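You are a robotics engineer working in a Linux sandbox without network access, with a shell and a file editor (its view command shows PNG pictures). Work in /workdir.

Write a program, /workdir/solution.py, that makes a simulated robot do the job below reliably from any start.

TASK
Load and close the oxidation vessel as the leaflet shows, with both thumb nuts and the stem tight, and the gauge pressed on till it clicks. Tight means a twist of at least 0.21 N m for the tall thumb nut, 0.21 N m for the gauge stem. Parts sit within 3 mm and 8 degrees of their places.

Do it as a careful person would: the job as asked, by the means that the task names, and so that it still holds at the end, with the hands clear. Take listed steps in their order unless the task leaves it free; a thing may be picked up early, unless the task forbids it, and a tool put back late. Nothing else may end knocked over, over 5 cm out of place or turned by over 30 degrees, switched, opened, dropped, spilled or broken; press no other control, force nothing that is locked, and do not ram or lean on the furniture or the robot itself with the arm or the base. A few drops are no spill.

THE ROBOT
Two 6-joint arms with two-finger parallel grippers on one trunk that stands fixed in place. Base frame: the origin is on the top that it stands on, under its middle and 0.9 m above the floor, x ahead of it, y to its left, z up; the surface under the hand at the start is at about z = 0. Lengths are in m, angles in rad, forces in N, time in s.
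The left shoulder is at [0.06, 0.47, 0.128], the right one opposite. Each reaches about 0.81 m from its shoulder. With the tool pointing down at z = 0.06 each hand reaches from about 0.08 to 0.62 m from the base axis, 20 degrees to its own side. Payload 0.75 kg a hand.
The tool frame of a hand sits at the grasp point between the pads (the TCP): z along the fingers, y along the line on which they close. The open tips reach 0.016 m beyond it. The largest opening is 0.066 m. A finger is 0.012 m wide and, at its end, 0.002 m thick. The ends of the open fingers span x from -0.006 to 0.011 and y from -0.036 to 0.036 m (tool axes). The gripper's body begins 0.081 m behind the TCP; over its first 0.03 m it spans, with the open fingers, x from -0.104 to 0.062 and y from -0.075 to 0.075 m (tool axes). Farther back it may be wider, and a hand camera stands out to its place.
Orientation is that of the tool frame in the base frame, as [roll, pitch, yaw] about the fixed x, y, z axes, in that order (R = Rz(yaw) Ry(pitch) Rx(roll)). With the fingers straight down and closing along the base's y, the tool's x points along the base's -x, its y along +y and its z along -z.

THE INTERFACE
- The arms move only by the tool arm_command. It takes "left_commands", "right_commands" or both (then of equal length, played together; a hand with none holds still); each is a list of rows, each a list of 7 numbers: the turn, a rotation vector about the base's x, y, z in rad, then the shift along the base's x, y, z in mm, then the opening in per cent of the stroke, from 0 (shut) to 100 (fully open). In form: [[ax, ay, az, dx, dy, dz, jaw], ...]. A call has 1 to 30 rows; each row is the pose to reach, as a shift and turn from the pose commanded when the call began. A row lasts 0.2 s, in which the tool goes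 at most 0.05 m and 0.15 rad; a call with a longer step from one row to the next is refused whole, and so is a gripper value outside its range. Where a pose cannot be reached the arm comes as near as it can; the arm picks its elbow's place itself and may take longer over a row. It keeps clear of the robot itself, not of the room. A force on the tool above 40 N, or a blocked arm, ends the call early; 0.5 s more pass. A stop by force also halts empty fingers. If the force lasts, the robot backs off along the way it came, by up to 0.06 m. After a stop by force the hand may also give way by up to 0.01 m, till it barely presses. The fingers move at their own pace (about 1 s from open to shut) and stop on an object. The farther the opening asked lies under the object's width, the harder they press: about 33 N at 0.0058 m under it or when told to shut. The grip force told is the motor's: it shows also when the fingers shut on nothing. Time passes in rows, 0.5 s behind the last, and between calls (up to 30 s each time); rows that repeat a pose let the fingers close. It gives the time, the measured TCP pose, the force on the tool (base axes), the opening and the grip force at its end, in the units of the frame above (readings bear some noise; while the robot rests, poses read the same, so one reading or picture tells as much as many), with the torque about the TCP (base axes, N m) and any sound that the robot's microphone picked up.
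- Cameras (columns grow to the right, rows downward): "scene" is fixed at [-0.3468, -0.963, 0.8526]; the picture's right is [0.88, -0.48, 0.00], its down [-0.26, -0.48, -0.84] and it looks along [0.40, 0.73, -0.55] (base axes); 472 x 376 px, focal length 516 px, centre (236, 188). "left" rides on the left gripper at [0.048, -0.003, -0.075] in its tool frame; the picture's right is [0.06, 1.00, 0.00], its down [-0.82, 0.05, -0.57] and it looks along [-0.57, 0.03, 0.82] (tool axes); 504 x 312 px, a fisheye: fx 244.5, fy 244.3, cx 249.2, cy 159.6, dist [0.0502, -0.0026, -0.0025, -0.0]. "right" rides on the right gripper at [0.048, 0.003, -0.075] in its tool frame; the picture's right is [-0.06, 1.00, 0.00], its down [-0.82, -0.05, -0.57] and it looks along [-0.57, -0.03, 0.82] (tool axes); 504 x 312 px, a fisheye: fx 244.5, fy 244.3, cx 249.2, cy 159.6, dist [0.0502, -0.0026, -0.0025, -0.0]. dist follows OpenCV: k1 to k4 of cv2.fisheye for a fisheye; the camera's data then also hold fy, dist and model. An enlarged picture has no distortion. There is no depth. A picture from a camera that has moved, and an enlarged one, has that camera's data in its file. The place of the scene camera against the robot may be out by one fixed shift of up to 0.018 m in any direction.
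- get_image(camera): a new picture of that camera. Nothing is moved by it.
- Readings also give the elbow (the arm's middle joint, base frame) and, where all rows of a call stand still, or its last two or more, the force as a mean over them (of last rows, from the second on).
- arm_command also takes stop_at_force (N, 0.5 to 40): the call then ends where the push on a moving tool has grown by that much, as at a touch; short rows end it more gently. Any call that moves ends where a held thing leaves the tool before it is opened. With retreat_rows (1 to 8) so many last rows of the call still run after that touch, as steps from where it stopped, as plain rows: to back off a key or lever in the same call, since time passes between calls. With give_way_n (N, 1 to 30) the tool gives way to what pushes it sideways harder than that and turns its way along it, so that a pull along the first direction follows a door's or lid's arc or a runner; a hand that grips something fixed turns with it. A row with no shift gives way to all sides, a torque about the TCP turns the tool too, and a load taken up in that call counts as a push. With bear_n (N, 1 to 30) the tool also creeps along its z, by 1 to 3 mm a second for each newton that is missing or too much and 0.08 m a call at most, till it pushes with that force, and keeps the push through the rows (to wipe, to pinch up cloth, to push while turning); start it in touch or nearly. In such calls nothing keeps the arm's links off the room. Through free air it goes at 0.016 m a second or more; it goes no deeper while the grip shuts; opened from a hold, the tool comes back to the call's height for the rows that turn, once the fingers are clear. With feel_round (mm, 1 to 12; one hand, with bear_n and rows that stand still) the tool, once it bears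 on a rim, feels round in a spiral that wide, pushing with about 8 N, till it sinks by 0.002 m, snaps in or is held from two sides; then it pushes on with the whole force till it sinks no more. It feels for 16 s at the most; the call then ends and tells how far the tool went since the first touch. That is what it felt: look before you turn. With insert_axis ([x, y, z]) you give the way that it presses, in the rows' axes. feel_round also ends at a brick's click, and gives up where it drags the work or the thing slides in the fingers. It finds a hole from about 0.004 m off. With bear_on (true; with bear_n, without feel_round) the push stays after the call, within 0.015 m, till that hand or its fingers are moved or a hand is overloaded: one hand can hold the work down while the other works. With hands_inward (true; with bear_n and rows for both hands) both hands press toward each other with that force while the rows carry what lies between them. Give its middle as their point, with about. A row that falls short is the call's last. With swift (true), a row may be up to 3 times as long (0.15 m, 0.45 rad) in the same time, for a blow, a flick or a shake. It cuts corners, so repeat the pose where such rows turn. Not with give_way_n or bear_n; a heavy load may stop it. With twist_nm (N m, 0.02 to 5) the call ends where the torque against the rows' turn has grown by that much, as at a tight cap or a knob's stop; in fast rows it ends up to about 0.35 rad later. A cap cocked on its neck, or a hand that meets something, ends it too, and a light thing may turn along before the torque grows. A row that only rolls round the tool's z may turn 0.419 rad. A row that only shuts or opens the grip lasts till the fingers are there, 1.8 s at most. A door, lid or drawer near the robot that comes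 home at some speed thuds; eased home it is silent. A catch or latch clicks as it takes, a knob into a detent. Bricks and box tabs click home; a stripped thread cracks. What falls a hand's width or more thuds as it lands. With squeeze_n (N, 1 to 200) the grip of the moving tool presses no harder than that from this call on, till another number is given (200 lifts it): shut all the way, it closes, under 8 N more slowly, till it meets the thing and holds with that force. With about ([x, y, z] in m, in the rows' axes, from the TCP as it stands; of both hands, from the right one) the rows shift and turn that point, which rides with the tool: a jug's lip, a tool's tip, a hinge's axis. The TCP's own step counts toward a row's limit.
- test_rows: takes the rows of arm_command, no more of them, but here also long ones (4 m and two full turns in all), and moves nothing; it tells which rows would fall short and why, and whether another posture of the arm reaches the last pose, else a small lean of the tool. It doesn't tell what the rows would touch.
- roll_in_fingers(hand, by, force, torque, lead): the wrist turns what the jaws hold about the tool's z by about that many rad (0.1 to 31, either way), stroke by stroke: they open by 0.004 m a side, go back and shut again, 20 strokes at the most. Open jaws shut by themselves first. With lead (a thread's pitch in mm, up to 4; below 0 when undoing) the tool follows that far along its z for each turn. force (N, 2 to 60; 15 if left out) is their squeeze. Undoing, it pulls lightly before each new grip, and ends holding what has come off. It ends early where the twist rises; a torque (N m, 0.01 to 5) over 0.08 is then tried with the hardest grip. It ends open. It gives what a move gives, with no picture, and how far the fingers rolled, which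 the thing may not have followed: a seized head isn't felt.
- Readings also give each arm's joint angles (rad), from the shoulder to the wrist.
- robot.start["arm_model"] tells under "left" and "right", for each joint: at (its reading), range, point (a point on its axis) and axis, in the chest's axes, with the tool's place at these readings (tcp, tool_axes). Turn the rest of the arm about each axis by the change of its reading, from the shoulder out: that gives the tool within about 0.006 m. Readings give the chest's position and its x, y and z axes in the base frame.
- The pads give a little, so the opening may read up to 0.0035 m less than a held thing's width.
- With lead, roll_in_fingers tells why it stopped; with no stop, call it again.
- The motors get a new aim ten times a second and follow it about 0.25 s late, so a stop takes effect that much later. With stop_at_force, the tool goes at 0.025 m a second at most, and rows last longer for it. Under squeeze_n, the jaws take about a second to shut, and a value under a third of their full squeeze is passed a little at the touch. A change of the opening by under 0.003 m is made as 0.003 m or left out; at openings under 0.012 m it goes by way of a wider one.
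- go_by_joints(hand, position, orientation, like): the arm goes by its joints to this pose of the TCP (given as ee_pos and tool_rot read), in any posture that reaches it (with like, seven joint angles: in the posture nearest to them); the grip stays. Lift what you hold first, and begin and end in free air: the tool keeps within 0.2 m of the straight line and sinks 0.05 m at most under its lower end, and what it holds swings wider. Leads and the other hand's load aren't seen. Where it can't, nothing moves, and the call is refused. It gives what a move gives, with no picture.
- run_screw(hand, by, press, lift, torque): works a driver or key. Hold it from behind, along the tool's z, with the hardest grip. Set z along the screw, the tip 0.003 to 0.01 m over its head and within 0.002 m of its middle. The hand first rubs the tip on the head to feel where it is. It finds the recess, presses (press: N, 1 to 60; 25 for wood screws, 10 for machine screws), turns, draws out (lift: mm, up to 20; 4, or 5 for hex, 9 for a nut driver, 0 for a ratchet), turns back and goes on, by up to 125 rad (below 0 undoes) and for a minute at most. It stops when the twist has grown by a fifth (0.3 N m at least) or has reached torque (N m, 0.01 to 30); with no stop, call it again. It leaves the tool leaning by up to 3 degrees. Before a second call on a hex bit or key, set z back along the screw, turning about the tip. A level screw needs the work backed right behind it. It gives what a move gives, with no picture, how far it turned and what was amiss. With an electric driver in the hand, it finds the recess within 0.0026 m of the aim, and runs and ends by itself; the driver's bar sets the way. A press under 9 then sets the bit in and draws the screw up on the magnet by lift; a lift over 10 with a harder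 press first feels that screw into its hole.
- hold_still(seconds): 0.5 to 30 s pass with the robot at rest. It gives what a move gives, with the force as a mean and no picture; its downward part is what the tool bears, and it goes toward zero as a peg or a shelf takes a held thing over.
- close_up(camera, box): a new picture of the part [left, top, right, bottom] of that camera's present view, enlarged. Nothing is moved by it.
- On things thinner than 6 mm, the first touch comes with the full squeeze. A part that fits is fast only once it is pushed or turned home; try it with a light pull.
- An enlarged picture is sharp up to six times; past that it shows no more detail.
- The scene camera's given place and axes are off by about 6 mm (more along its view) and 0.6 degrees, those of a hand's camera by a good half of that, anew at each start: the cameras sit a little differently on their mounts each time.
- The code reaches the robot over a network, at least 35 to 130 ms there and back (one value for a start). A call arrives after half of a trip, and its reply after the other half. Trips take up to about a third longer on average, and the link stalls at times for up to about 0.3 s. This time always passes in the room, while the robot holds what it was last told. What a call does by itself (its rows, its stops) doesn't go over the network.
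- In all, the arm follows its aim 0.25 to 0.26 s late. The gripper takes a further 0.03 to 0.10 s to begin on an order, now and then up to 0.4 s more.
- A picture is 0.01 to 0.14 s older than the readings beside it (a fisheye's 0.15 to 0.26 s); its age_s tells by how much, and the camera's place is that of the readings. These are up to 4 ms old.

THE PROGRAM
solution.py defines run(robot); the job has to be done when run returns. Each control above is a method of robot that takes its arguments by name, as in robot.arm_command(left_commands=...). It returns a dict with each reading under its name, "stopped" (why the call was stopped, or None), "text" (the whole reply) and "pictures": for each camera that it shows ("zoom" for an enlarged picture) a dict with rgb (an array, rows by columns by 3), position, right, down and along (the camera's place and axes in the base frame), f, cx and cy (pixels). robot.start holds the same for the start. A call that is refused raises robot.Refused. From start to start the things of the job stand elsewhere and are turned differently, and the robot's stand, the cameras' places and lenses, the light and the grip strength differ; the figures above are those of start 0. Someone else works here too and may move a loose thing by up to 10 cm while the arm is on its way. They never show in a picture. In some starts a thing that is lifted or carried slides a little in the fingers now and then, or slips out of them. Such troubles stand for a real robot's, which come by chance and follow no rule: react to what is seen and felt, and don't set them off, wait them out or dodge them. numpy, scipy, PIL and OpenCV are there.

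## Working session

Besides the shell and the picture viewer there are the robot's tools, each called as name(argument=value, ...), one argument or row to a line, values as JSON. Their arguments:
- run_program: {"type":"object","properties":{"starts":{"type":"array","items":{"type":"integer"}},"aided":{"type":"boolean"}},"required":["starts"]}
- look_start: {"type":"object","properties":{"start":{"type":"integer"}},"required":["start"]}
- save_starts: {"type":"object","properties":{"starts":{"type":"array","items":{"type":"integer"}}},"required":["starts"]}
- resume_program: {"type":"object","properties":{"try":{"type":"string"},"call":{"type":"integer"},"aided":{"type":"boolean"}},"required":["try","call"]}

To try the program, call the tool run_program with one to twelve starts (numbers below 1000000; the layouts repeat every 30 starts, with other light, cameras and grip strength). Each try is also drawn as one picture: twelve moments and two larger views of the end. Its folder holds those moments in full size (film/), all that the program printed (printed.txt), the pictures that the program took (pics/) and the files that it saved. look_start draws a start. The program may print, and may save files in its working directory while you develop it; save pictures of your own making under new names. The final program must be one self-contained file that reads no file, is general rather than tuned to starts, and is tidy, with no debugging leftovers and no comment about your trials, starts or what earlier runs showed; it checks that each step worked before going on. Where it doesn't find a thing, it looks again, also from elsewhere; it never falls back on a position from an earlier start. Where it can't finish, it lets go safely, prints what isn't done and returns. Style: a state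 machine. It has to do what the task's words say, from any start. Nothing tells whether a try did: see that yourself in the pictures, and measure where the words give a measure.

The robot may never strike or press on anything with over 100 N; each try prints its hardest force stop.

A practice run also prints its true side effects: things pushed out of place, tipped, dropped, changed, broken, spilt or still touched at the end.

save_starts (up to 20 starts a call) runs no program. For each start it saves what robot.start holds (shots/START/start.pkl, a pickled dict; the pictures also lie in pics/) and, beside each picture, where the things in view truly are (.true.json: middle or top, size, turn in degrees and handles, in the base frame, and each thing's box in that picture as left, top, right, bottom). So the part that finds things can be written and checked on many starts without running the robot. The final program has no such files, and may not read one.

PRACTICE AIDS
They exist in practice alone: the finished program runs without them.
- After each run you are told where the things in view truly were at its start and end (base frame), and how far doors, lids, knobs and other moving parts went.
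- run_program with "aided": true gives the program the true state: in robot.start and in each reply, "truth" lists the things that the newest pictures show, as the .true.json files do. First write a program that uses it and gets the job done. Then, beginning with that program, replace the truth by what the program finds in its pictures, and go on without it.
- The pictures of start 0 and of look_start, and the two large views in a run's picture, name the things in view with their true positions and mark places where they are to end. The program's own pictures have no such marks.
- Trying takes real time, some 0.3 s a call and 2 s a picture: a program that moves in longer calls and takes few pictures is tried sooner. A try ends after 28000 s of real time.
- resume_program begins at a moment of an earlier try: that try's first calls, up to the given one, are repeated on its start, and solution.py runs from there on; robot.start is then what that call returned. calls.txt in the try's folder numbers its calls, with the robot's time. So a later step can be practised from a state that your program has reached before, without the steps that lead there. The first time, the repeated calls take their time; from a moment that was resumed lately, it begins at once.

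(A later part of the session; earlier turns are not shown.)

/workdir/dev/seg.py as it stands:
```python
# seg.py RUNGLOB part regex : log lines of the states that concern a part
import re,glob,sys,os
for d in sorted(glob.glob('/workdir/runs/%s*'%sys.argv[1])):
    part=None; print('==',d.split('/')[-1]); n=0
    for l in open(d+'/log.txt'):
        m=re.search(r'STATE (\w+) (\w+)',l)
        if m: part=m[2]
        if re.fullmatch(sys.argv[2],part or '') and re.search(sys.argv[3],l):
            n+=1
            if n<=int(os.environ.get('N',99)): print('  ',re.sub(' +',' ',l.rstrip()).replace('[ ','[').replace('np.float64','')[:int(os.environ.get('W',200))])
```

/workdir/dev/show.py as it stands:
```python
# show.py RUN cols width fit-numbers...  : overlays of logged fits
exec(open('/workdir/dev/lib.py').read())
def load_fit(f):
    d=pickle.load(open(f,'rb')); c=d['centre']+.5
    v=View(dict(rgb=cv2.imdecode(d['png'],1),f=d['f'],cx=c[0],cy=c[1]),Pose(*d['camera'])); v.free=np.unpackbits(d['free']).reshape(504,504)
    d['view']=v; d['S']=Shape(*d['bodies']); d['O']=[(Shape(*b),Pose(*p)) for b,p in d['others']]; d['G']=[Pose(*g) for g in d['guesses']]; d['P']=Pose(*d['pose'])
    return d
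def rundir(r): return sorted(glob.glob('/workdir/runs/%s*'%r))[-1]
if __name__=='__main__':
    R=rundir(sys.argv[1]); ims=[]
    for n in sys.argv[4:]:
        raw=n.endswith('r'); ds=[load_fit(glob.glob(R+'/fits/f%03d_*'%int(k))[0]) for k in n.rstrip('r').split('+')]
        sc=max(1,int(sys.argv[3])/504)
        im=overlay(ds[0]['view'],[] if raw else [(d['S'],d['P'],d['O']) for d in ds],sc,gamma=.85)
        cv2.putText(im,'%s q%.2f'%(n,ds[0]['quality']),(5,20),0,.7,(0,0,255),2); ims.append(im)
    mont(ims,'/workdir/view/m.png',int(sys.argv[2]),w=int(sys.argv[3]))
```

```bash
cd /workdir; W=220 dev/lg 031_start32 125 170 "XXXX"; cat runs/031_start32/printed.txt | head -30
```

```text
[125 232] closed 0.0 19.8
[125 232] TROUBLE lift the fingers have missed the cover [([0.127, 0.353, 0.009], 0, 0.0, -130.0)]
[125 232] STATE recover cover left
[128 236] STATE plan cover left
[128 236] PLAN 0.63 left (15, 14, 3) tilt 0 [-1.08 1.88 2.57 0.01 0.86 0.76] None
[128 236] STATE reach cover left
[131 240] f050_COVER q 0.64 n 432 p [124. 351.2 0.6] d [-0.1 -0.3 0.3] lean 0.5
[132 241] NOTE arm_command left hand out of reach, approached as far as the arm can row 2 (row 2: the arm would meet the robot's body; short by 0.004 m and 0.0 rad)
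[132 241] approach [-3.42 -1.55 -22.7 ]
[133 242] NOTE arm_command left hand out of reach, approached as far as the arm can row 1 (row 1: the arm would meet the robot's body; short by 0.007 m and 0.0 rad)
[133 242] approach [-3.42 -1.55 -22.5 ]
[134 242] NOTE arm_command left hand out of reach, approached as far as the arm can row 1 (row 1: the arm would meet the robot's body; short by 0.007 m and 0.017 rad)
[134 242] approach [-3.91 -2.03 -22.5 ]
[135 242] f051_COVER q 0.69 n 699 p [123.9 351.3 0.2] d [-0.1 0.2 -0.4] lean 0.4
[135 242] grasp miss [-3.02 -2.55 34.74] 0.012
[136 244] NOTE arm_command left hand out of reach, approached as far as the arm can row 5 (row 5: the arm would meet the robot's body; short by 0.005 m and 0.0 rad)
[136 244] approach [-9.14 -4.54 -26.83]
[137 245] NOTE arm_command left hand out of reach, approached as far as the arm can row 1 (row 1: the arm would meet the robot's body; short by 0.008 m and 0.0 rad)
[137 245] approach [-9.14 -4.55 -26.83]
[138 246] NOTE arm_command left hand out of reach, approached as far as the arm can row 1 (row 1: the arm would meet the robot's body; short by 0.004 m and 0.0 rad)
[138 246] approach [-9.04 -4.55 -26.73]
[139 246] f052_COVER q 0.69 n 693 p [123.8 351.3 0.2] d [-0.1 -0.1 -0. ] lean 0.4
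[139 246] grasp miss [-6.78 -7.16 38.9 ] 0.012
[140 248] NOTE arm_command left hand out of reach, approached as far as the arm can row 6 (row 6: the arm would meet the robot's body; short by 0.005 m and 0.0 rad)
[140 248] approach [-11.82 -4.96 -27.63]
[141 248] NOTE arm_command left hand out of reach, approached as far as the arm can row 1 (row 1: the arm would meet the robot's body; short by 0.008 m and 0.0 rad)
[141 248] approach [-11.82 -5.06 -27.53]
[142 250] NOTE arm_command left hand out of reach, approached as far as the arm can row 4 (row 4: the arm would meet the robot's body; short by 0.004 m and 0.0 rad)
[142 250] approach [-11.73 -5.07 -27.43]
[143 250] f053_COVER q 0.70 n 691 p [124. 351.4 0.5] d [0.2 0.1 0.3] lean 0.4
[143 250] grasp miss [-7.92 -9.52 39.2 ] 0.012
[144 251] NOTE arm_command left hand out of reach, approached as far as the arm can row 1 (row 1: the arm would meet the robot's body; short by 0.01 m and 0.0 rad)
[145 251] f054_COVER q 0.69 n 745 p [123.9 351.3 0.3] d [-0.1 -0. -0.3] lean 0.4
[145 251] grasp miss [-7.58 -9.67 39.49]
[146 252] NOTE arm_command left hand out of reach, approached as far as the arm can row 1 (row 1: the arm would meet the robot's body; short by 0.02 m and 0.0 rad)
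[146 252] TRUTH reach cover [([0.127, 0.353, 0.009], 0, 0.0, -130.0)]
[146 252] STATE lift cover left
[147 254] closed 0.0 18.9
[147 254] TROUBLE lift the fingers have missed the cover [([0.127, 0.353, 0.009], 0, 0.0, -130.0)]
[147 254] STATE recover cover left
[150 258] STATE plan cover left
[150 258] PLAN 0.63 left (15, 14, 3) tilt 0 [-1.08 1.88 2.57 0.01 0.86 0.75] None
[150 258] STATE reach cover left
[153 262] f055_COVER q 0.64 n 438 p [124.2 351.3 0.5] d [0.3 -0.1 0.2] lean 0.4
[154 264] NOTE arm_command left hand out of reach, approached as far as the arm can row 2 (row 2: the arm would meet the robot's body; short by 0.005 m and 0.0 rad)
[154 264] approach [-3.3 -2.08 -23.43]
[155 264] NOTE arm_command left hand out of reach, approached as far as the arm can row 1 (row 1: the arm would meet the robot's body; short by 0.006 m and 0.0 rad)
[155 264] approach [-3.3 -2.18 -23.33]
[156 265] NOTE arm_command left hand out of reach, approached as far as the arm can row 1 (row 1: the arm would meet the robot's body; short by 0.007 m and 0.0 rad)
[156 265] approach [-3.3 -2.28 -23.23]
[157 265] f056_COVER q 0.69 n 702 p [124.2 351.3 0.4] d [-0. 0.1 -0.1] lean 0.4
[157 265] grasp miss [-3.34 -2.54 35.48] 0.012
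[158 267] NOTE arm_command left hand out of reach, approached as far as the arm can row 5 (row 5: the arm would meet the robot's body; short by 0.004 m and 0.0 rad)
[158 267] approach [-8.8 -3.78 -26.31]
[159 268] NOTE arm_command left hand out of reach, approached as far as the arm can row 1 (row 1: the arm would meet the robot's body; short by 0.007 m and 0.0 rad)
[159 268] approach [-8.7 -3.69 -26.01]
[160 268] NOTE arm_command left hand out of reach, approached as far as the arm can row 1 (row 1: the arm would meet the robot's body; short by 0.004 m and 0.0 rad)
[160 268] approach [-8.7 -3.79 -25.92]
[161 268] f057_COVER q 0.70 n 690 p [123.9 351.1 0.5] d [-0.3 -0.2 0.1] lean 0.4
[161 268] grasp miss [-6.13 -7.15 38.21] 0.012
[162 270] NOTE arm_command left hand out of reach, approached as far as the arm can row 5 (row 5: the arm would meet the robot's body; short by 0.003 m and 0.0 rad)
[162 270] approach [-11.17 -4.75 -28.11]
[163 271] NOTE arm_command left hand out of reach, approached as far as the arm can row 1 (row 1: the arm would meet the robot's body; short by 0.009 m and 0.0 rad)
[163 271] approach [-11.07 -4.86 -28.01]
[164 272] NOTE arm_command left hand out of reach, approached as far as the arm can row 1 (row 1: the arm would meet the robot's body; short by 0.003 m and 0.017 rad)
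[164 272] approach [-11.17 -4.76 -27.61]
[165 272] f058_COVER q 0.69 n 685 p [124. 351. 0.6] d [0.1 -0.1 0. ] lean 0.4
[165 272] grasp miss [-7.31 -9.32 39.91] 0.012
[166 273] NOTE arm_command left hand out of reach, approached as far as the arm can row 1 (row 1: the arm would meet the robot's body; short by 0.008 m and 0.0 rad)
[167 273] f059_COVER q 0.70 n 751 p [124. 351. 0.4] d [0. 0. -0.2] lean 0.4
[167 273] grasp miss [-7.23 -9.32 39.65]
[168 274] NOTE arm_command left hand out of reach, approached as far as the arm can row 1 (row 1: the arm would meet the robot's body; short by 0.02 m and 0.0 rad)
[168 274] TRUTH reach cover [([0.127, 0.353, 0.009], 0, 0.0, -130.0)]
[168 274] STATE lift cover left
[169 276] closed 0.0 19.5
[169 276] TROUBLE lift the fingers have missed the cover [([0.127, 0.353, 0.009], 0, 0.0, -130.0)]
[169 276] STATE recover cover left
lift: the fingers have missed the cover
lift: the fingers have missed the cover
lift: the fingers have missed the cover
lift: the fingers have missed the cover
lift: the fingers have missed the cover
lift: the fingers have missed the cover
lift: the fingers have missed the cover
lift: the fingers have missed the cover
lift: the fingers have missed the cover
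lift: the fingers have missed the cover
Not done: cover, spring, ring, head, washer, washer, nut, nut, gasket, stem, gauge
```

```bash
cd /workdir; grep -c "robot's body" runs/031_start*/log.txt; grep -h "NOTE" runs/031_start*/log.txt | sed -e 's/^\[[0-9 ]*\] //' -e 's/[0-9.]\+/N/g' | sort | uniq -c | sort -rn | head -20; echo; W=200 N=70 python3 dev/seg.py 031_start40 gauge "STATE|TROUBLE|heard|lowered|PRESS|PLAN|held|TRUTH"
```

```text
runs/031_start31/log.txt:0
runs/031_start32/log.txt:110
runs/031_start34/log.txt:0
runs/031_start35/log.txt:0
runs/031_start39/log.txt:0
runs/031_start40/log.txt:0
runs/031_start44/log.txt:0
runs/031_start47/log.txt:0
runs/031_start49/log.txt:0
runs/031_start52/log.txt:0
runs/031_start55/log.txt:0
runs/031_start57/log.txt:0
    110 NOTE arm_command left hand out of reach, approached as far as the arm can row N (row N: the arm would meet the robot's body; short by N m and N rad)
      4 NOTE arm_command heard snap
      3 NOTE arm_command stopped in row N (right hand) the held thing left the tool; the commanded pose is now the measured one
      2 NOTE arm_command heard thud
      1 NOTE arm_command stopped in row N (right hand) the torque grew by the amount asked; the commanded pose is now the measured one
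      1 NOTE arm_command stopped in row N (left hand) the held thing left the tool; the commanded pose is now the measured one
      1 NOTE arm_command right hand out of reach, approached as far as the arm can row N (row N: the arm can't take that pose from this posture; short by N m and N rad)

== 031_start40
   [665 1214] STATE find gauge right
   [691 1259] TRUTH find gauge [([0.268, -0.011, 0.02], 0, 0.0, -147.0)]
   [691 1259] STATE plan gauge right
   [691 1259] PLAN 0.55 right (52, 29, 6) tilt -15 [1.34 0.5 0.74 -0.46 1.61 -0.83] None
   [691 1259] STATE reach gauge right
   [699 1276] TROUBLE reach the gauge is not where it was [([0.268, -0.011, 0.02], 0, 0.0, -147.0)]
   [699 1276] STATE recover gauge right
   [702 1279] STATE find gauge right
   [738 1335] TRUTH find gauge [([0.268, -0.011, 0.02], 0, 0.0, -147.0)]
   [738 1335] STATE plan gauge right
   [738 1335] PLAN 0.24 right (52, 29, 6) tilt -15 [1.33 0.52 0.78 -0.44 1.6 -0.35] None
   [738 1335] STATE reach gauge right
   [744 1354] TROUBLE reach the gauge is not where it was [([0.268, -0.011, 0.02], 0, 0.0, -147.0)]
   [744 1354] STATE recover gauge right
   [747 1357] STATE find gauge right
   [783 1414] TRUTH find gauge [([0.268, -0.011, 0.02], 0, 0.0, -147.0)]
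   [783 1414] STATE plan gauge right
   [783 1414] PLAN 0.58 right (52, 29, 6) tilt -15 [1.34 0.61 0.92 -0.45 1.44 -0.97] None
   [783 1414] STATE reach gauge right
   [793 1434] TRUTH reach gauge [([0.268, -0.011, 0.02], 0, 0.0, -147.0)]
   [793 1434] STATE lift gauge right
   [796 1437] held 0.0502 [1.52 -0.23 5.43] [-0.36 -3.13 0.26]
   [796 1437] STATE carry gauge right
   [797 1444] STATE align gauge right
   [807 1465] STATE insert gauge right
   [809 1467] lowered [0.24 0.56 12.77] wanted 0.0 0.9563 [2.9, 6.2, 12.2]
   [809 1467] TROUBLE insert the gauge does not go in [([0.343, -0.027, 0.214], 20, 0.185, 139.0)]
   [809 1467] STATE recover gauge right
   [810 1469] STATE set_down gauge right
   [818 1484] STATE plan gauge right
   [818 1484] PLAN 0.40 right (52, 29, 6) tilt -15 [1.34 0.71 1.06 -0.47 1.25 -0.41] None
   [818 1484] STATE reach gauge right
   [825 1493] TRUTH reach gauge [([0.274, -0.006, 0.016], 42, -0.019, -140.0)]
   [825 1493] STATE lift gauge right
   [828 1497] held 0.0502 [2.02 0.05 5.36] [-0.09 1.33 0.04]
   [828 1497] STATE carry gauge right
   [829 1503] STATE align gauge right
   [832 1506] STATE insert gauge right
   [834 1508] lowered [0.14 -0.08 2.14] wanted 0.0 0.7219 [1.8, 4.5, 5.3]
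   [834 1508] TRUTH insert gauge [([0.341, -0.03, 0.205], 1, 0.185, -177.0)]
   [834 1508] STATE release gauge right
   [837 1512] STATE check gauge right
   [838 1512] TRUTH check gauge [([0.341, -0.03, 0.205], 0, 0.185, -177.0)]
   [838 1512] STATE plan gauge right
   [838 1512] PLAN 0.76 right (0, 38.5, 0) tilt -30 [0.93 1.1 1.07 0.23 1.18 -0.71] None
   [838 1512] STATE reach gauge right
   [846 1526] TRUTH reach gauge [([0.341, -0.03, 0.205], 0, 0.185, -177.0)]
   [846 1526] STATE press gauge right
   [847 1528] PRESS 16 [-0.9, -2.5, 18.3] [338.02 -26.07 243.24] [([0.341, -0.029, 0.204], 4, 0.183, -179.0)]
   [848 1531] PRESS 23 [-1.3, -4.3, 24.7] [338.92 -24.64 242.65] [([0.341, -0.029, 0.204], 5, 0.182, 180.0)]
   [849 1534] PRESS 30 [-1.6, -6.0, 32.7] [340.03 -22.66 242.3 ] [([0.341, -0.029, 0.204], 6, 0.182, 179.0)]
   [849 1534] TROUBLE press the gauge does not click [([0.341, -0.029, 0.204], 6, 0.182, 179.0)]
   [849 1534] STATE recover gauge right
   [851 1537] NOTE arm_command heard snap
   [852 1538] STATE check gauge right
   [853 1538] TRUTH check gauge [([0.341, -0.03, 0.203], 0, 0.184, 178.0)]
   [853 1538] STATE plan gauge right
   [853 1538] PLAN 0.76 right (0, 38.5, 0) tilt -30 [0.93 1.1 1.07 0.23 1.18 -0.71] None
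   [853 1538] STATE reach gauge right
   [861 1551] TRUTH reach gauge [([0.341, -0.03, 0.203], 0, 0.184, 178.0)]
   [861 1551] STATE press gauge right
   [862 1554] PRESS 16 [-1.2, -4.2, 18.2] [340.03 -28.31 242.43] [([0.341, -0.03, 0.203], 0, 0.184, 178.0)]
   [863 1557] PRESS 23 [-1.4, -6.6, 25.1] [340.62 -27.16 242.15] [([0.341, -0.03, 0.203], 0, 0.184, 178.0)]
   [864 1560] PRESS 30 [-3.7, -8.2, 33.9] [341.69 -25.56 242.38] [([0.341, -0.03, 0.203], 0, 0.184, 178.0)]
   [864 1560] TROUBLE press the gauge does not click [([0.341, -0.03, 0.203], 0, 0.184, 178.0)]
   [864 1560] STATE recover gauge right
   [867 1564] STATE check gauge right
   [868 1564] TRUTH check gauge [([0.341, -0.03, 0.203], 0, 0.184, 178.0)]
   [868 1564] STATE plan gauge right
   [868 1564] PLAN 0.76 right (0, 38.5, 0) tilt -30 [0.93 1.1 1.07 0.23 1.18 -0.71] None
```

```bash
cd /workdir; W=200 N=60 python3 dev/seg.py 031_start34 "coil|nut" "TROUBLE|heard|lowered|PLAN|held|inspect|closed|STATE (recover|lift|tighten)"; tail -5 runs/031_start34/printed.txt
```

```text
== 031_start34
   [82 169] PLAN 0.93 left (37.6, 71, 4) tilt 0 [-0.38 0.74 0.93 0.05 1.38 -2.28] None
   [91 188] STATE lift coil left
   [92 190] closed 0.0376 6.9
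   [94 191] held 0.0376 [4.5 -0.05 7.74] [0.22 -0.88 -0.37]
   [105 217] lowered [0.17 -0.24 71.97] wanted 72.0 0.2376 [3.0, -6.6, 1.5]
   [107 220] lowered [-0.21 -0.77 18.61] wanted 15.0 0.345 [1.2, -1.1, 6.6]
   [109 221] lowered [-0.02 -1.05 20.48] wanted 15.0 0.443 [0.6, -1.3, 11.4]
   [109 221] TROUBLE insert the coil does not go in [([0.29, 0.019, 0.079], 1, 0.042, -180.0)]
   [109 221] STATE recover coil left
   [121 240] lowered [-0.08 -0.29 72.5 ] wanted 72.0 0.0827 [3.8, -6.6, 1.1]
   [123 242] lowered [-0.16 -1.22 17.79] wanted 15.0 0.3885 [0.1, -1.8, 5.4]
   [127 246] inspect coil 0.4588 [0.68 0.33 0.48] 0.3133
   [305 567] PLAN 0.71 right (27.8, 34, 4) tilt -52 [0.59 1.03 1.84 0.12 1.43 0.27] (array([190. , -54.18, 0. ]), (0.0))
   [313 580] STATE lift nut right
   [314 581] closed 0.0264 28.2
   [316 583] held 0.0264 [3.87 -0.19 11.66] [0.17 -0.35 0.17]
   [324 603] PLAN 0.79 left (27.8, 34, 4) tilt 0 [-1.35 0.64 0.87 0.05 1.34 2.31] None
   [332 618] STATE lift nut left
   [333 620] closed 0.0264 27.8
   [335 621] held 0.0264 [0.94 0.31 13.31] [1.05 0.39 0.17]
   [348 652] lowered [0.18 0.41 6.99] wanted 7.3 1.7912 [0.1, -0.9, 1.7]
   [383 721] inspect nut 0.3963 [0.51 0.25 -2.07] 0.416
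   [383 721] PLAN 0.81 left (27.8, 34, 4) tilt -44 [-1.07 1.08 1.88 -0.58 1.14 -0.81] (array([240. , -129.18, 0. ]), (0.0))
   [391 741] STATE lift nut left
   [392 742] closed 0.0266 28.0
   [394 744] held 0.0266 [3.58 -0.08 11.39] [0.02 -0.74 -0.53]
   [401 763] PLAN 0.91 right (27.8, 34, 4) tilt 0 [1.11 1.13 1.68 -0.08 1.02 1.65] None
   [404 769] TROUBLE reach the nut is not where it was [([0.239, -0.065, 0.02], 0, 0.0, 147.0), ([0.29, 0.082, 0.122], 0, 0.102, -25.0)]
   [404 769] STATE recover nut right
   [413 780] PLAN 0.98 right (27.8, 34, 4) tilt 0 [1.19 0.95 1.41 -0.08 1.11 0.97] None
   [420 790] STATE lift nut right
   [421 792] closed 0.0268 28.7
   [423 793] held 0.0268 [1.27 -0.32 12.05] [-1.71 0.62 0.19]
   [430 808] lowered [0.21 -0.52 5.89] wanted 7.3 0.7912 [-1.4, 0.8, 8.7]
   [465 874] inspect nut 0.4173 [-3.11 -2.52 -2.32] 4.3992
   [465 874] TROUBLE check the nut is not on its seat [([0.29, -0.042, 0.122], 0, 0.102, 79.0), ([0.29, 0.082, 0.122], 0, 0.102, -25.0)]
   [465 874] STATE recover nut right
   [465 874] PLAN 0.98 right (27.8, 34, 4) tilt 0 [1.13 0.9 0.97 -0.15 1.52 2.2 ] None
   [473 885] STATE lift nut right
   [474 886] closed 0.0264 27.2
   [475 888] STOP arm_command stopped in row 4 (right hand): the held thing left the tool; the commanded pose is now the measured one
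   [475 888] NOTE arm_command stopped in row 4 (right hand) the held thing left the tool; the commanded pose is now the measured one
   [475 888] TROUBLE lift the nut is not in the hand [([0.29, -0.042, 0.122], 0, 0.102, 83.0), ([0.29, 0.082, 0.122], 0, 0.102, -25.0)]
   [475 888] STATE recover nut right
   [479 892] inspect nut 0.3874 [-0.83 -2.78 -1.95] 2.5219
   [479 892] PLAN 0.98 right (27.8, 34, 4) tilt 0 [1.11 0.91 0.98 -0.08 1.5 -2.28] None
   [483 904] inspect nut 0.4819 [-0.82 0.22 0.65] 1.2355
   [485 908] inspect nut 0.4436 [-0.53 -0.61 0.43] 0.108
   [487 910] inspect nut 0.4431 [-0.28 1.02 -1.61] 1.187
   [488 911] STATE tighten nut right
   [507 931] inspect nut 0.384 [1.23 -1.15 -2.08] 1.629
   [508 935] PLAN 0.90 left (27.8, 34, 4) tilt 0 [-1.05 1.05 1.2 0.05 1.41 -2.12] None
   [511 942] inspect nut 0.4191 [1.1 0.24 -2.59] 1.6505
   [513 945] inspect nut 0.3931 [0.73 -0.38 -2.46] 0.6274
   [515 947] inspect nut 0.4143 [2.15 -2.06 -4.12] 1.8119
   [515 947] STATE tighten nut left
   [526 959] inspect nut 0.4216 [-0.8 -0.46 -1.01] 1.3243
   [527 963] PLAN 0.91 right (27.8, 34, 4) tilt 0 [1.11 0.91 0.98 -0.08 1.5 -2.28] None
   [531 973] inspect nut 0.4597 [-0.18 -1.39 1.24] 0.8368
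   [533 976] inspect nut 0.4566 [-0.31 -0.84 1.1 ] 0.2873
find: the gauge is not to be seen
find: the gauge is not to be seen
find: the gauge is not to be seen
find: the gauge is not to be seen
Not done: gauge
```

```bash
cd /workdir; W=230 N=46 python3 dev/seg.py 031_start31 "nut" "STATE|TROUBLE|PLAN|located|candid|f[0-9]+_NUT" | cut -c1-230; grep "located nut\|candidates" runs/031_start31/log.txt | head -14
```

```text
== 031_start31
   [267 495] STATE plan nut left
   [268 504] PLAN 0.45 right (27.8, 34, 4) tilt -36 [1.79 1.18 2.13 -1.34 0.67 -0.99] (array([265. , 170.05, 0. ]), (0.0))
   [268 504] STATE reach nut right
   [272 515] f136_NUT q 0.61 n 247 p [125.8 -63.4 6.1] d [0.7 0.3 -2.5] lean 78.7
   [274 518] f137_NUT q 0.54 n 400 p [125.4 -63.9 7.1] d [-0.4 -0.6 1. ] lean 78.5
   [276 520] f138_NUT q 0.51 n 429 p [125.3 -63. 7.5] d [-0.2 1. 0.4] lean 78.6
   [276 520] STATE lift nut right
   [279 523] f139_NUT q 0.65 n 333 p [128.3 -65.9 47.4] d [0. 0.5 -0.3] lean 78.6
   [279 523] STATE set_down nut right
   [282 534] f140_NUT q 0.64 n 335 p [264.5 171.5 29.9] d [-0.1 -0. -0.1] lean 0.7
   [286 541] STATE plan nut right
   [287 547] PLAN 0.93 left (27.8, 34, 4) tilt 0 [-0.97 1.2 1.8 0.03 0.96 -2.04] None
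   [287 547] STATE reach nut left
   [290 553] f141_NUT q 0.51 n 242 p [265.5 175.5 -1.9] d [-0.3 0.5 -1.9] lean 0.1
   [292 556] f142_NUT q 0.42 n 438 p [265.6 175.1 -0.7] d [0.2 -0.5 1.2] lean 0.1
   [294 558] f143_NUT q 0.44 n 475 p [265.9 175.2 -1.5] d [0.4 0.1 -0.9] lean 0.5
   [294 558] STATE lift nut left
   [297 561] f144_NUT q 0.44 n 363 p [264.5 177. 37.8] d [0.2 -0.2 0.3] lean 0.6
   [297 561] STATE carry nut left
   [298 566] STATE align nut left
   [299 566] f145_NUT q 0.51 n 235 p [243.1 31.3 122.8] d [0.3 0.6 -0.9] lean 1.1
   [303 575] f147_NUT q 0.50 n 251 p [240.3 30.8 115.5] d [-0. -0. -0.] lean 0.3
   [308 587] f149_NUT q 0.49 n 251 p [239.1 32. 111.2] d [0. -0. 0.] lean 0.3
   [311 593] f151_NUT q 0.49 n 247 p [240.7 31.6 112.5] d [0. 0. 0.] lean 0.1
   [316 605] f153_NUT q 0.49 n 247 p [241.3 31. 112.7] d [-0. -0. -0.] lean 0.3
   [319 611] f155_NUT q 0.50 n 246 p [240.2 31.5 114.9] d [0. 0. -0.] lean 0.2
   [319 611] STATE insert nut left
   [321 613] f157_NUT q 0.50 n 259 p [240.5 31.7 106.5] d [-0.3 -0.2 0.1] lean 1.0
   [321 613] STATE screw nut left
   [352 677] STATE release nut left
   [355 681] STATE check nut left
   [356 681] f160_NUT q 0.44 n 366 p [240.6 31.7 101.3] d [-0.4 -0.1 -0.5] lean 0.7
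   [356 681] STATE plan nut left
   [358 694] PLAN 0.41 right (40, 20, 3) tilt 90 [1.62 1.46 2.22 0.01 0.82 -1.4 ] (array([227.59, -164.39, 11.99]), (84.0))
   [358 694] STATE reach nut right
   [362 703] f161_NUT q 0.29 n 310 p [45.1 -237.1 14. ] d [-1. 0.6 -3.1] lean 95.8
   [365 709] f162_NUT q 0.14 n 429 p [44.8 -235.9 12.2] d [0.1 1.1 -1.8] lean 95.8
   [365 709] TROUBLE reach the nut is not where it was [([0.24, 0.032, 0.122], 0, 0.102, -6.0), ([0.047, -0.217, 0.017], 60, -0.006, -103.0)]
   [365 709] STATE recover nut right
   [368 712] STATE find nut right
   [370 715] candidates [(0.38), (0.01)]
   [370 715] located nut 0.38 [0.05 -0.21 0.02] 0.0
   [370 715] STATE plan nut right
   [370 715] PLAN 0.97 right (27.8, 34, 4) tilt 0 [1.6 1.48 2.16 0.02 0.9 -0.78] None
   [370 715] STATE reach nut right
   [373 721] f163_NUT q 0.04 n 237 p [56.6 -230.3 -2.3] d [5.5 -20.1 -0.1] lean 0.1
[53 106]   candidates [np.float64(0.75)]
[53 106]   candidates [np.float64(0.76), np.float64(0.16), np.float64(0.14), np.float64(0.13), np.float64(0.07), np.float64(0.04)]
[53 106]   candidates [np.float64(0.67), np.float64(0.24), np.float64(0.13), np.float64(0.12), np.float64(0.09), np.float64(0.08)]
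[53 106]   candidates [np.float64(0.14), np.float64(0.12), np.float64(0.12), np.float64(0.1), np.float64(0.03), 0.0]
[53 106]   candidates [np.float64(0.49), np.float64(0.49), np.float64(0.47), np.float64(0.2), np.float64(0.19), np.float64(0.18)]
[53 106]   candidates [np.float64(0.62), np.float64(0.4), np.float64(0.17), np.float64(0.06), np.float64(0.04), np.float64(0.03)]
[53 106] located nut 0.62 [ 0.11 -0.08  0.01] 80.0
[53 106] located nut 0.4 [ 0.05 -0.22  0.02] 89.0
[53 106]   candidates [np.float64(0.64), np.float64(0.27), np.float64(0.25), np.float64(0.2), np.float64(0.18), np.float64(0.18)]
[53 106]   candidates [np.float64(0.79), np.float64(0.78), np.float64(0.31), np.float64(0.3), np.float64(0.22), np.float64(0.21)]
[53 106]   candidates [np.float64(0.56)]
[53 106]   candidates [np.float64(0.56), np.float64(0.18), np.float64(0.17), np.float64(0.16), np.float64(0.14), np.float64(0.12)]
[53 106]   candidates [np.float64(0.47), np.float64(0.2), np.float64(0.13), np.float64(0.13), np.float64(0.11), np.float64(0.1)]
[370 715]   candidates [np.float64(0.38), np.float64(0.01)]
```

```bash
cd /workdir; W=230 dev/lg 031_start40 793 811 "approach"; echo; W=230 N=80 python3 dev/seg.py 031_start57 "ring|head" "STATE (lift|carry|find|check|recover)|TROUBLE|PLAN|located|STOP|held|thud" | head -50
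```

```text
[793 1434] f267_GAUGE q 0.26 n 503 p [279.9 -19. 6.2] d [-0.7 1.2 1. ] lean 31.5
[793 1434] grasp miss [-1.18 0.08 -0.22]
[793 1434] TRUTH reach gauge [([0.268, -0.011, 0.02], 0, 0.0, -147.0)]
[793 1434] STATE lift gauge right
[794 1436] closed 0.0502 32.5
[796 1437] f268_GAUGE q 0.26 n 375 p [277.7 -20.4 43.6] d [-0. 0.3 1.1] lean 30.4
[796 1437] held 0.0502 [1.52 -0.23 5.43] [-0.36 -3.13 0.26]
[796 1437] STATE carry gauge right
[797 1444] STATE align gauge right
[798 1444] f269_GAUGE q 0.35 n 359 p [341.5 -24.3 208.5] d [-0.2 -0.1 0.4] lean 11.4
[798 1444] f270_mix q 0.68 n 585 p [341.6 -30.5 0.7] d [1.9 0.8 0.7] lean 0.4
[798 1444] miss [-0.6 -5.13 -8.72] [-9.59 6.11 -0. ]
[802 1453] f271_GAUGE q 0.36 n 393 p [341.2 -30.2 199.1] d [0.1 0.1 0.1] lean 0.2
[802 1453] f272_mix q 0.64 n 544 p [342. -31.9 0.6] d [0.1 -1.5 -0.2] lean 0.4
[802 1453] miss [-0.45 -0.92 0.46] [0.01 0.21 0. ]
[807 1465] f273_GAUGE q 0.32 n 395 p [340.6 -30.5 197.9] d [-0. 0. -1.5] lean 0.5
[807 1465] f274_mix q 0.66 n 537 p [342. -31.2 0.7] d [0. 0.7 0.2] lean 0.4
[807 1465] miss [0.27 0.11 1.86] [0.36 -0.33 0. ]
[807 1465] STATE insert gauge right
[809 1467] f275_GAUGE q 0.32 n 396 p [341. -29.4 197.5] d [0.2 0.1 -0.1] lean 1.0
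[809 1467] f276_mix q 0.63 n 542 p [341.4 -30.6 0.7] d [-0.3 0.5 -0. ] lean 0.3
[809 1467] lowered [0.24 0.56 12.77] wanted 0.0 0.9563 [2.9, 6.2, 12.2]
[809 1467] TROUBLE insert the gauge does not go in [([0.343, -0.027, 0.214], 20, 0.185, 139.0)]
[809 1467] STATE recover gauge right
[810 1469] STATE set_down gauge right

== 031_start57
   [160 296] PLAN 1.00 left (5.7, 2, 1.5) tilt 0 [-0.94 1.35 2.06 0.06 0.9 -0.67] None
   [167 308] STATE lift ring left
   [170 311] held 0.0053 [3.83 26.78 12.81] [-1.1 -1.32 0.27]
   [170 311] STATE carry ring left
   [171 318] STOP arm_command stopped in row 29 (left hand): the held thing left the tool; the commanded pose is now the measured one
   [171 318] NOTE arm_command stopped in row 29 (left hand) the held thing left the tool; the commanded pose is now the measured one
   [171 318] TROUBLE carry the left arm was stopped: stopped in row 29 (left hand): the held thing left the tool; the commanded pose is now the measured one [([0.206, -0.038, 0.002], 0, 0.0, 119.0)]
   [171 318] STATE recover ring left
   [174 322] STATE check ring left
   [176 329] PLAN 0.43 right (56, 26, 10) tilt -30 [0.27 1.17 1.92 0.71 0.56 -1.39] None
   [183 340] STATE lift head right
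   [186 344] held 0.0556 [6.33 -0.15 6.14] [-0.11 -0.28 0.44]
   [186 344] STATE carry head right
   [187 347] STOP arm_command stopped in row 8 (right hand): the held thing left the tool; the commanded pose is now the measured one
   [187 347] NOTE arm_command heard thud
   [187 347] NOTE arm_command stopped in row 8 (right hand) the held thing left the tool; the commanded pose is now the measured one
   [187 347] TROUBLE carry the right arm was stopped: stopped in row 8 (right hand): the held thing left the tool; the commanded pose is now the measured one [([0.584, -0.227, 0.029], 96, -0.009, -91.0)]
   [187 347] STATE recover head right
   [190 351] STATE find head right
   [226 413] TROUBLE find the head is not to be seen [([0.584, -0.227, 0.029], 96, -0.009, -91.0)]
   [226 413] STATE recover head right
   [226 413] STATE find head right
   [262 477] TROUBLE find the head is not to be seen [([0.584, -0.227, 0.029], 96, -0.009, -91.0)]
   [262 477] STATE recover head right
   [262 477] STATE find head right
   [298 540] TROUBLE find the head is not to be seen [([0.584, -0.227, 0.029], 96, -0.009, -91.0)]
   [298 540] STATE recover head right
   [298 540] STATE find head right
   [334 605] TROUBLE find the head is not to be seen [([0.584, -0.227, 0.029], 96, -0.009, -91.0)]
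   [334 605] STATE recover head right
   [334 605] STATE find head right
   [370 668] TROUBLE find the head is not to be seen [([0.584, -0.227, 0.029], 96, -0.009, -91.0)]
   [370 668] STATE recover head right
   [370 668] STATE find head right
   [406 733] TROUBLE find the head is not to be seen [([0.584, -0.227, 0.029], 96, -0.009, -91.0)]
   [406 733] STATE recover head right
   [406 733] STATE find head right
   [442 797] TROUBLE find the head is not to be seen [([0.584, -0.227, 0.029], 96, -0.009, -91.0)]
   [442 797] STATE recover head right
   [442 797] STATE find head right
   [478 859] TROUBLE find the head is not to be seen [([0.584, -0.227, 0.029], 96, -0.009, -91.0)]
   [478 859] STATE recover head right
   [478 859] STATE find head right
   [514 924] TROUBLE find the head is not to be seen [([0.584, -0.227, 0.029], 96, -0.009, -91.0)]
   [514 924] STATE recover head right
```

```bash
cd /workdir; ls runs/031_start40/fits | sed -n '255,268p' | tr '\n' ' '; grep GAUGE runs/031_start40/log.txt | head -12 | cut -c1-120; python3 dev/show.py 031_start31 3 420 161 161r 162r; cp view/m.png view/m1.png; python3 dev/show.py 031_start40 3 420 265 266 267r 272+271 275r 283r
```

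```text
f255_mix.pkl f256_STEM.pkl f257_mix.pkl f258_STEM.pkl f259_GAUGE.pkl f260_GAUGE.pkl f261_GAUGE.pkl f262_GAUGE.pkl f263_GAUGE.pkl f264_GAUGE.pkl f265_GAUGE.pkl f266_GAUGE.pkl f267_GAUGE.pkl f268_GAUGE.pkl [695 1271]   f259_GAUGE q 0.34 n 356 p [281.7 -25.7   1.9] d [ 2.2  1.6 -0.2] lean 42.4
[697 1274]   f260_GAUGE q 0.26 n 527 p [279.2 -22.6   2.1] d [-2.2  2.6  0.7] lean 40.2
[699 1276]   f261_GAUGE q 0.18 n 489 p [279.4 -23.    4.3] d [ 0.2 -0.6  2.3] lean 39.8
[742 1350]   f262_GAUGE q 0.32 n 347 p [280.3 -25.7  -4.2] d [ 5.6  7.9 -3.9] lean 37.7
[744 1354]   f263_GAUGE q 0.21 n 530 p [277.8 -19.5  -3.8] d [-2.6  5.5  0.8] lean 35.6
[787 1426]   f264_GAUGE q 0.33 n 357 p [282.1 -20.4   3. ] d [1.9 6.  2.8] lean 34.5
[789 1430]   f265_GAUGE q 0.28 n 541 p [280.9 -20.2   6.3] d [-0.6 -0.1  3.6] lean 32.7
[791 1433]   f266_GAUGE q 0.26 n 525 p [280.9 -20.2   5.4] d [ 0.  -0.1 -0.9] lean 32.5
[793 1434]   f267_GAUGE q 0.26 n 503 p [279.9 -19.    6.2] d [-0.7  1.2  1. ] lean 31.5
[796 1437]   f268_GAUGE q 0.26 n 375 p [277.7 -20.4  43.6] d [-0.   0.3  1.1] lean 30.4
[798 1444]   f269_GAUGE q 0.35 n 359 p [341.5 -24.3 208.5] d [-0.2 -0.1  0.4] lean 11.4
[802 1453]   f271_GAUGE q 0.36 n 393 p [341.2 -30.2 199.1] d [0.1 0.1 0.1] lean 0.2
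```

View /workdir/view/m1.png

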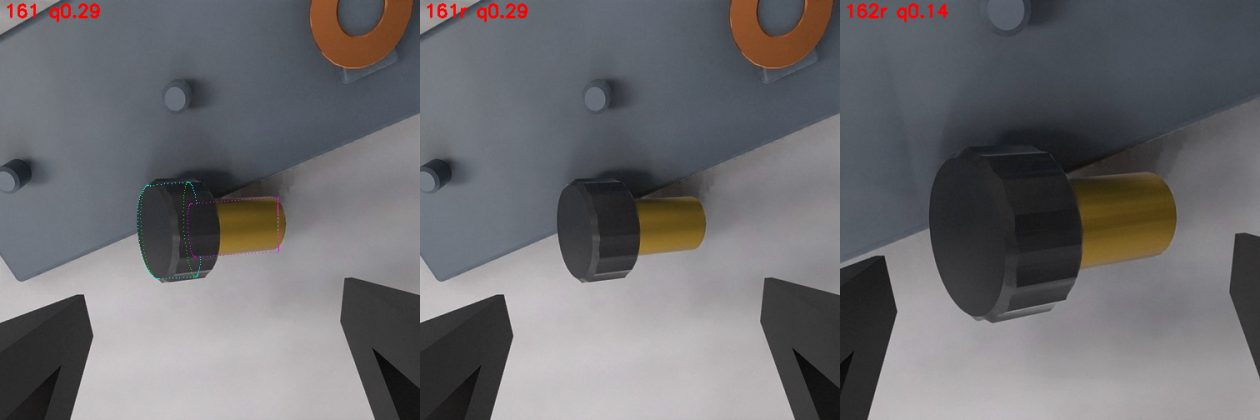

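View /workdir/view/m.png

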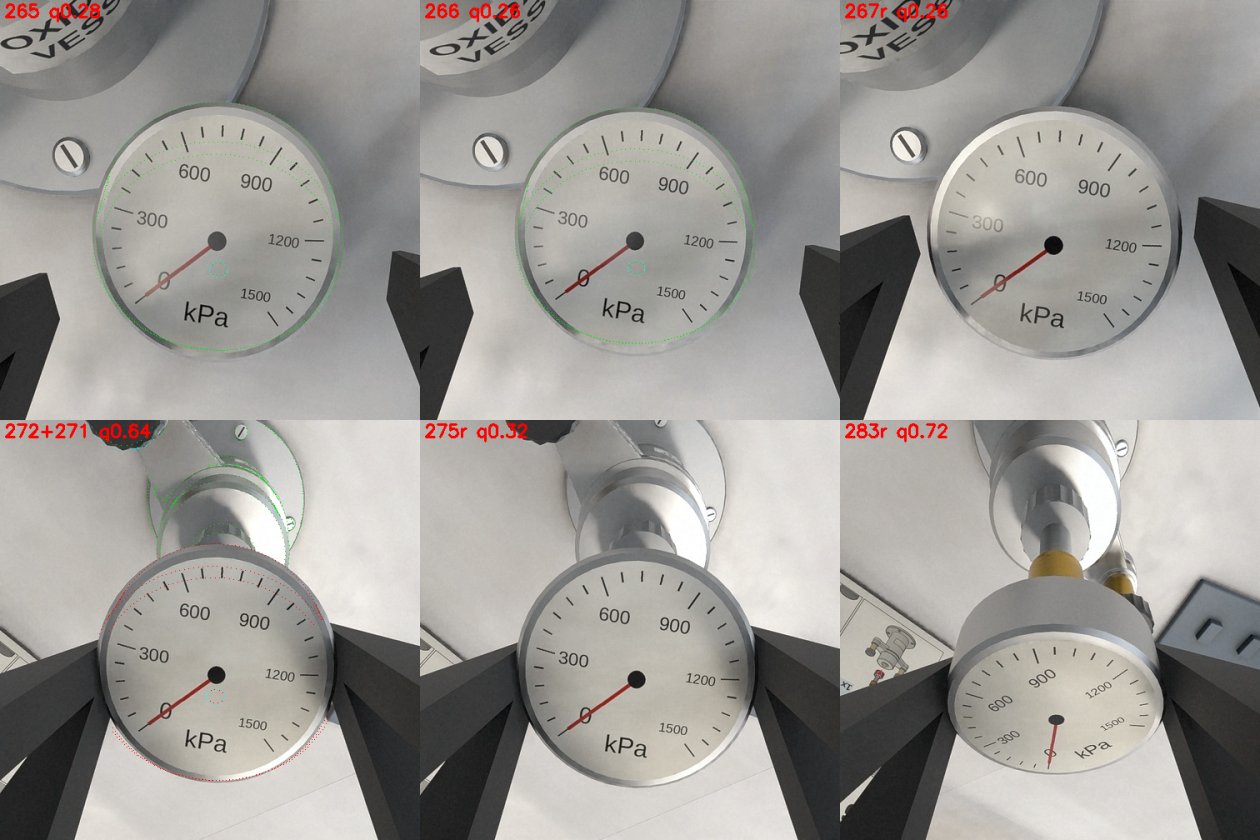

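```bash
cd /workdir; W=200 N=70 python3 dev/seg.py 031_start35 "spring|ring" "STATE|TROUBLE|PLAN|STOP|held|thud|lowered|inspect|TRUTH|miss \[|f[0-9]+_RING" | grep -v "grasp miss" | tail -52
```

```text
== 031_start35
   [124 228] STATE plan spring left
   [124 228] PLAN 0.76 left (22.4, 9, 4) tilt -15 [-0.49 0.85 1.36 0.3 0.91 -1.11] None
   [124 228] STATE reach spring left
   [131 240] TRUTH reach spring [([0.522, 0.279, 0.008], 0, 0.0, 121.0)]
   [131 240] STATE lift spring left
   [134 244] held 0.022 [4.85 0.07 9.43] [0.22 -0.79 0.46]
   [134 244] STATE carry spring left
   [135 249] STATE align spring left
   [136 249] miss [-3.97 2.91 -11.24] [10.78 6.42 -0. ]
   [140 258] miss [1.89 -0.23 0.99] [0.78 0.34 -0. ]
   [145 270] miss [2.23 -1.85 0.64] [0.17 0.04 0. ]
   [150 282] miss [1.67 -1.13 -1.75] [0.09 0.11 0. ]
   [155 294] miss [2.93 -2.15 0.17] [0.36 0.28 0. ]
   [160 306] miss [1.26 -1.76 4.42] [0.87 0.44 -0. ]
   [160 306] STATE insert spring left
   [162 308] lowered [-0.65 -0.82 1.11] wanted 0.0 0.2783 [4.2, -7.4, 2.9]
   [162 308] TRUTH insert spring [([0.34, -0.031, 0.119], 6, 0.11, 48.0)]
   [162 308] STATE release spring left
   [165 312] STATE check spring left
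   [166 312] inspect spring 0.5581 [0.13 -0.11 -0.02] 3.2605
   [166 312] TRUTH check spring [([0.34, -0.03, 0.118], 0, 0.11, 47.0)]
   [166 312] STATE plan ring left
   [167 317] PLAN 0.74 right (5.7, 2, 1.5) tilt 0 [1.35 0.58 0.78 0.06 1.38 1.63] None
   [167 317] STATE reach ring right
   [171 326] f081_RING q 0.78 n 347 p [170.5 99. 18.7] d [-0. 1.5 3.7] lean 0.1
   [173 330] f082_RING q 0.68 n 452 p [170.5 99. 18.5] d [-0. -0. -0.2] lean 0.3
   [175 331] f083_RING q 0.66 n 481 p [170.7 99.1 18.6] d [0.2 0.1 0.1] lean 0.4
   [176 332] TRUTH reach ring [([0.174, 0.1, 0.018], 0, 0.016, -105.0)]
   [176 332] STATE lift ring right
   [179 335] f084_RING q 0.63 n 398 p [172.4 95.8 55.9] d [1.5 -0.4 0.3] lean 0.7
   [179 335] held 0.0055 [3.26 26.65 9.5 ] [-1.41 0.41 0.16]
   [179 335] STATE carry ring right
   [180 340] STATE align ring right
   [181 340] f085_RING q 0.62 n 399 p [336.8 -28.3 130.2] d [-0.1 -0. -0.1] lean 0.7
   [181 340] miss [1.9 -0.97 -15.35] [-0.56 0.47 -0. ]
   [183 343] f087_RING q 0.61 n 388 p [338.6 -29. 119.9] d [0. -0. -0.] lean 0.6
   [183 343] miss [-0.2 -0.2 -5.1] [-0.47 0.37 0. ]
   [183 343] STATE insert ring right
   [185 345] f089_RING q 0.61 n 373 p [339.2 -28.5 113.1] d [0. -0. -0.] lean 0.7
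   [185 345] lowered [1.13 0.42 23.22] wanted 22.0 0.7387 [1.1, 2.5, 8.2]
   [185 345] TRUTH insert ring [([0.34, -0.029, 0.114], 1, 0.112, -122.0)]
   [185 345] STATE release ring right
   [187 348] NOTE arm_command heard thud
   [188 349] STATE check ring right
   [189 349] f092_RING q 0.51 n 151 p [337.9 -27.9 85.9] d [-0.9 1.4 -3.6] lean 4.3
   [189 349] inspect ring 0.5133 [1.47 0.69 -3.61] 5.0172
   [189 349] TRUTH check ring [([0.414, -0.038, 0.006], 171, -0.002, -73.0)]
```

```bash
cd /workdir; python3 dev/show.py 031_start35 3 420 087r 090+089 089r 092r 078r 080r; W=220 dev/lg 031_start35 183 189 XXX; sed -n '185,189p' runs/031_start35/calls.txt | cut -c1-300
```

```text
[183 343] f087_RING q 0.61 n 388 p [338.6 -29. 119.9] d [0. -0. -0.] lean 0.6
[183 343] f088_mix q 0.47 n 826 p [338.2 -29.5 1. ] d [-0.3 0. -0. ] lean 0.2
[183 343] miss [-0.2 -0.2 -5.1] [-0.47 0.37 0. ]
[183 343] STATE insert ring right
[185 345] f089_RING q 0.61 n 373 p [339.2 -28.5 113.1] d [0. -0. -0.] lean 0.7
[185 345] f090_mix q 0.55 n 800 p [337.5 -28.9 2.1] d [-0.4 0.5 1.1] lean 0.4
[185 345] lowered [1.13 0.42 23.22] wanted 22.0 0.7387 [1.1, 2.5, 8.2]
[185 345] TRUTH insert ring [([0.34, -0.029, 0.114], 1, 0.112, -122.0)]
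[185 345] STATE release ring right
[187 348] NOTE arm_command heard thud
[188 349] STATE check ring right
[189 349] f091_mix q 0.40 n 1548 p [337.4 -29.2 1.7] d [0.4 -0.4 -0.4] lean 0.9
[189 349] f092_RING q 0.51 n 151 p [337.9 -27.9 85.9] d [-0.9 1.4 -3.6] lean 4.3
[189 349] inspect ring 0.5133 [1.47 0.69 -3.61] 5.0172
[189 349] TRUTH check ring [([0.414, -0.038, 0.006], 171, -0.002, -73.0)]
[189 349] STATE plan head right
[189 349] PLAN 0.76 right (56, 26, 10) tilt 0 [0.56 0.94 1.43 0.06 1.1 -2. ] None
[189 349] STATE reach head right
185 344.9 s close_up
186 346.3 s arm_command
187 347.5 s arm_command
188 348.9 s arm_command
189 349.1 s close_up
```

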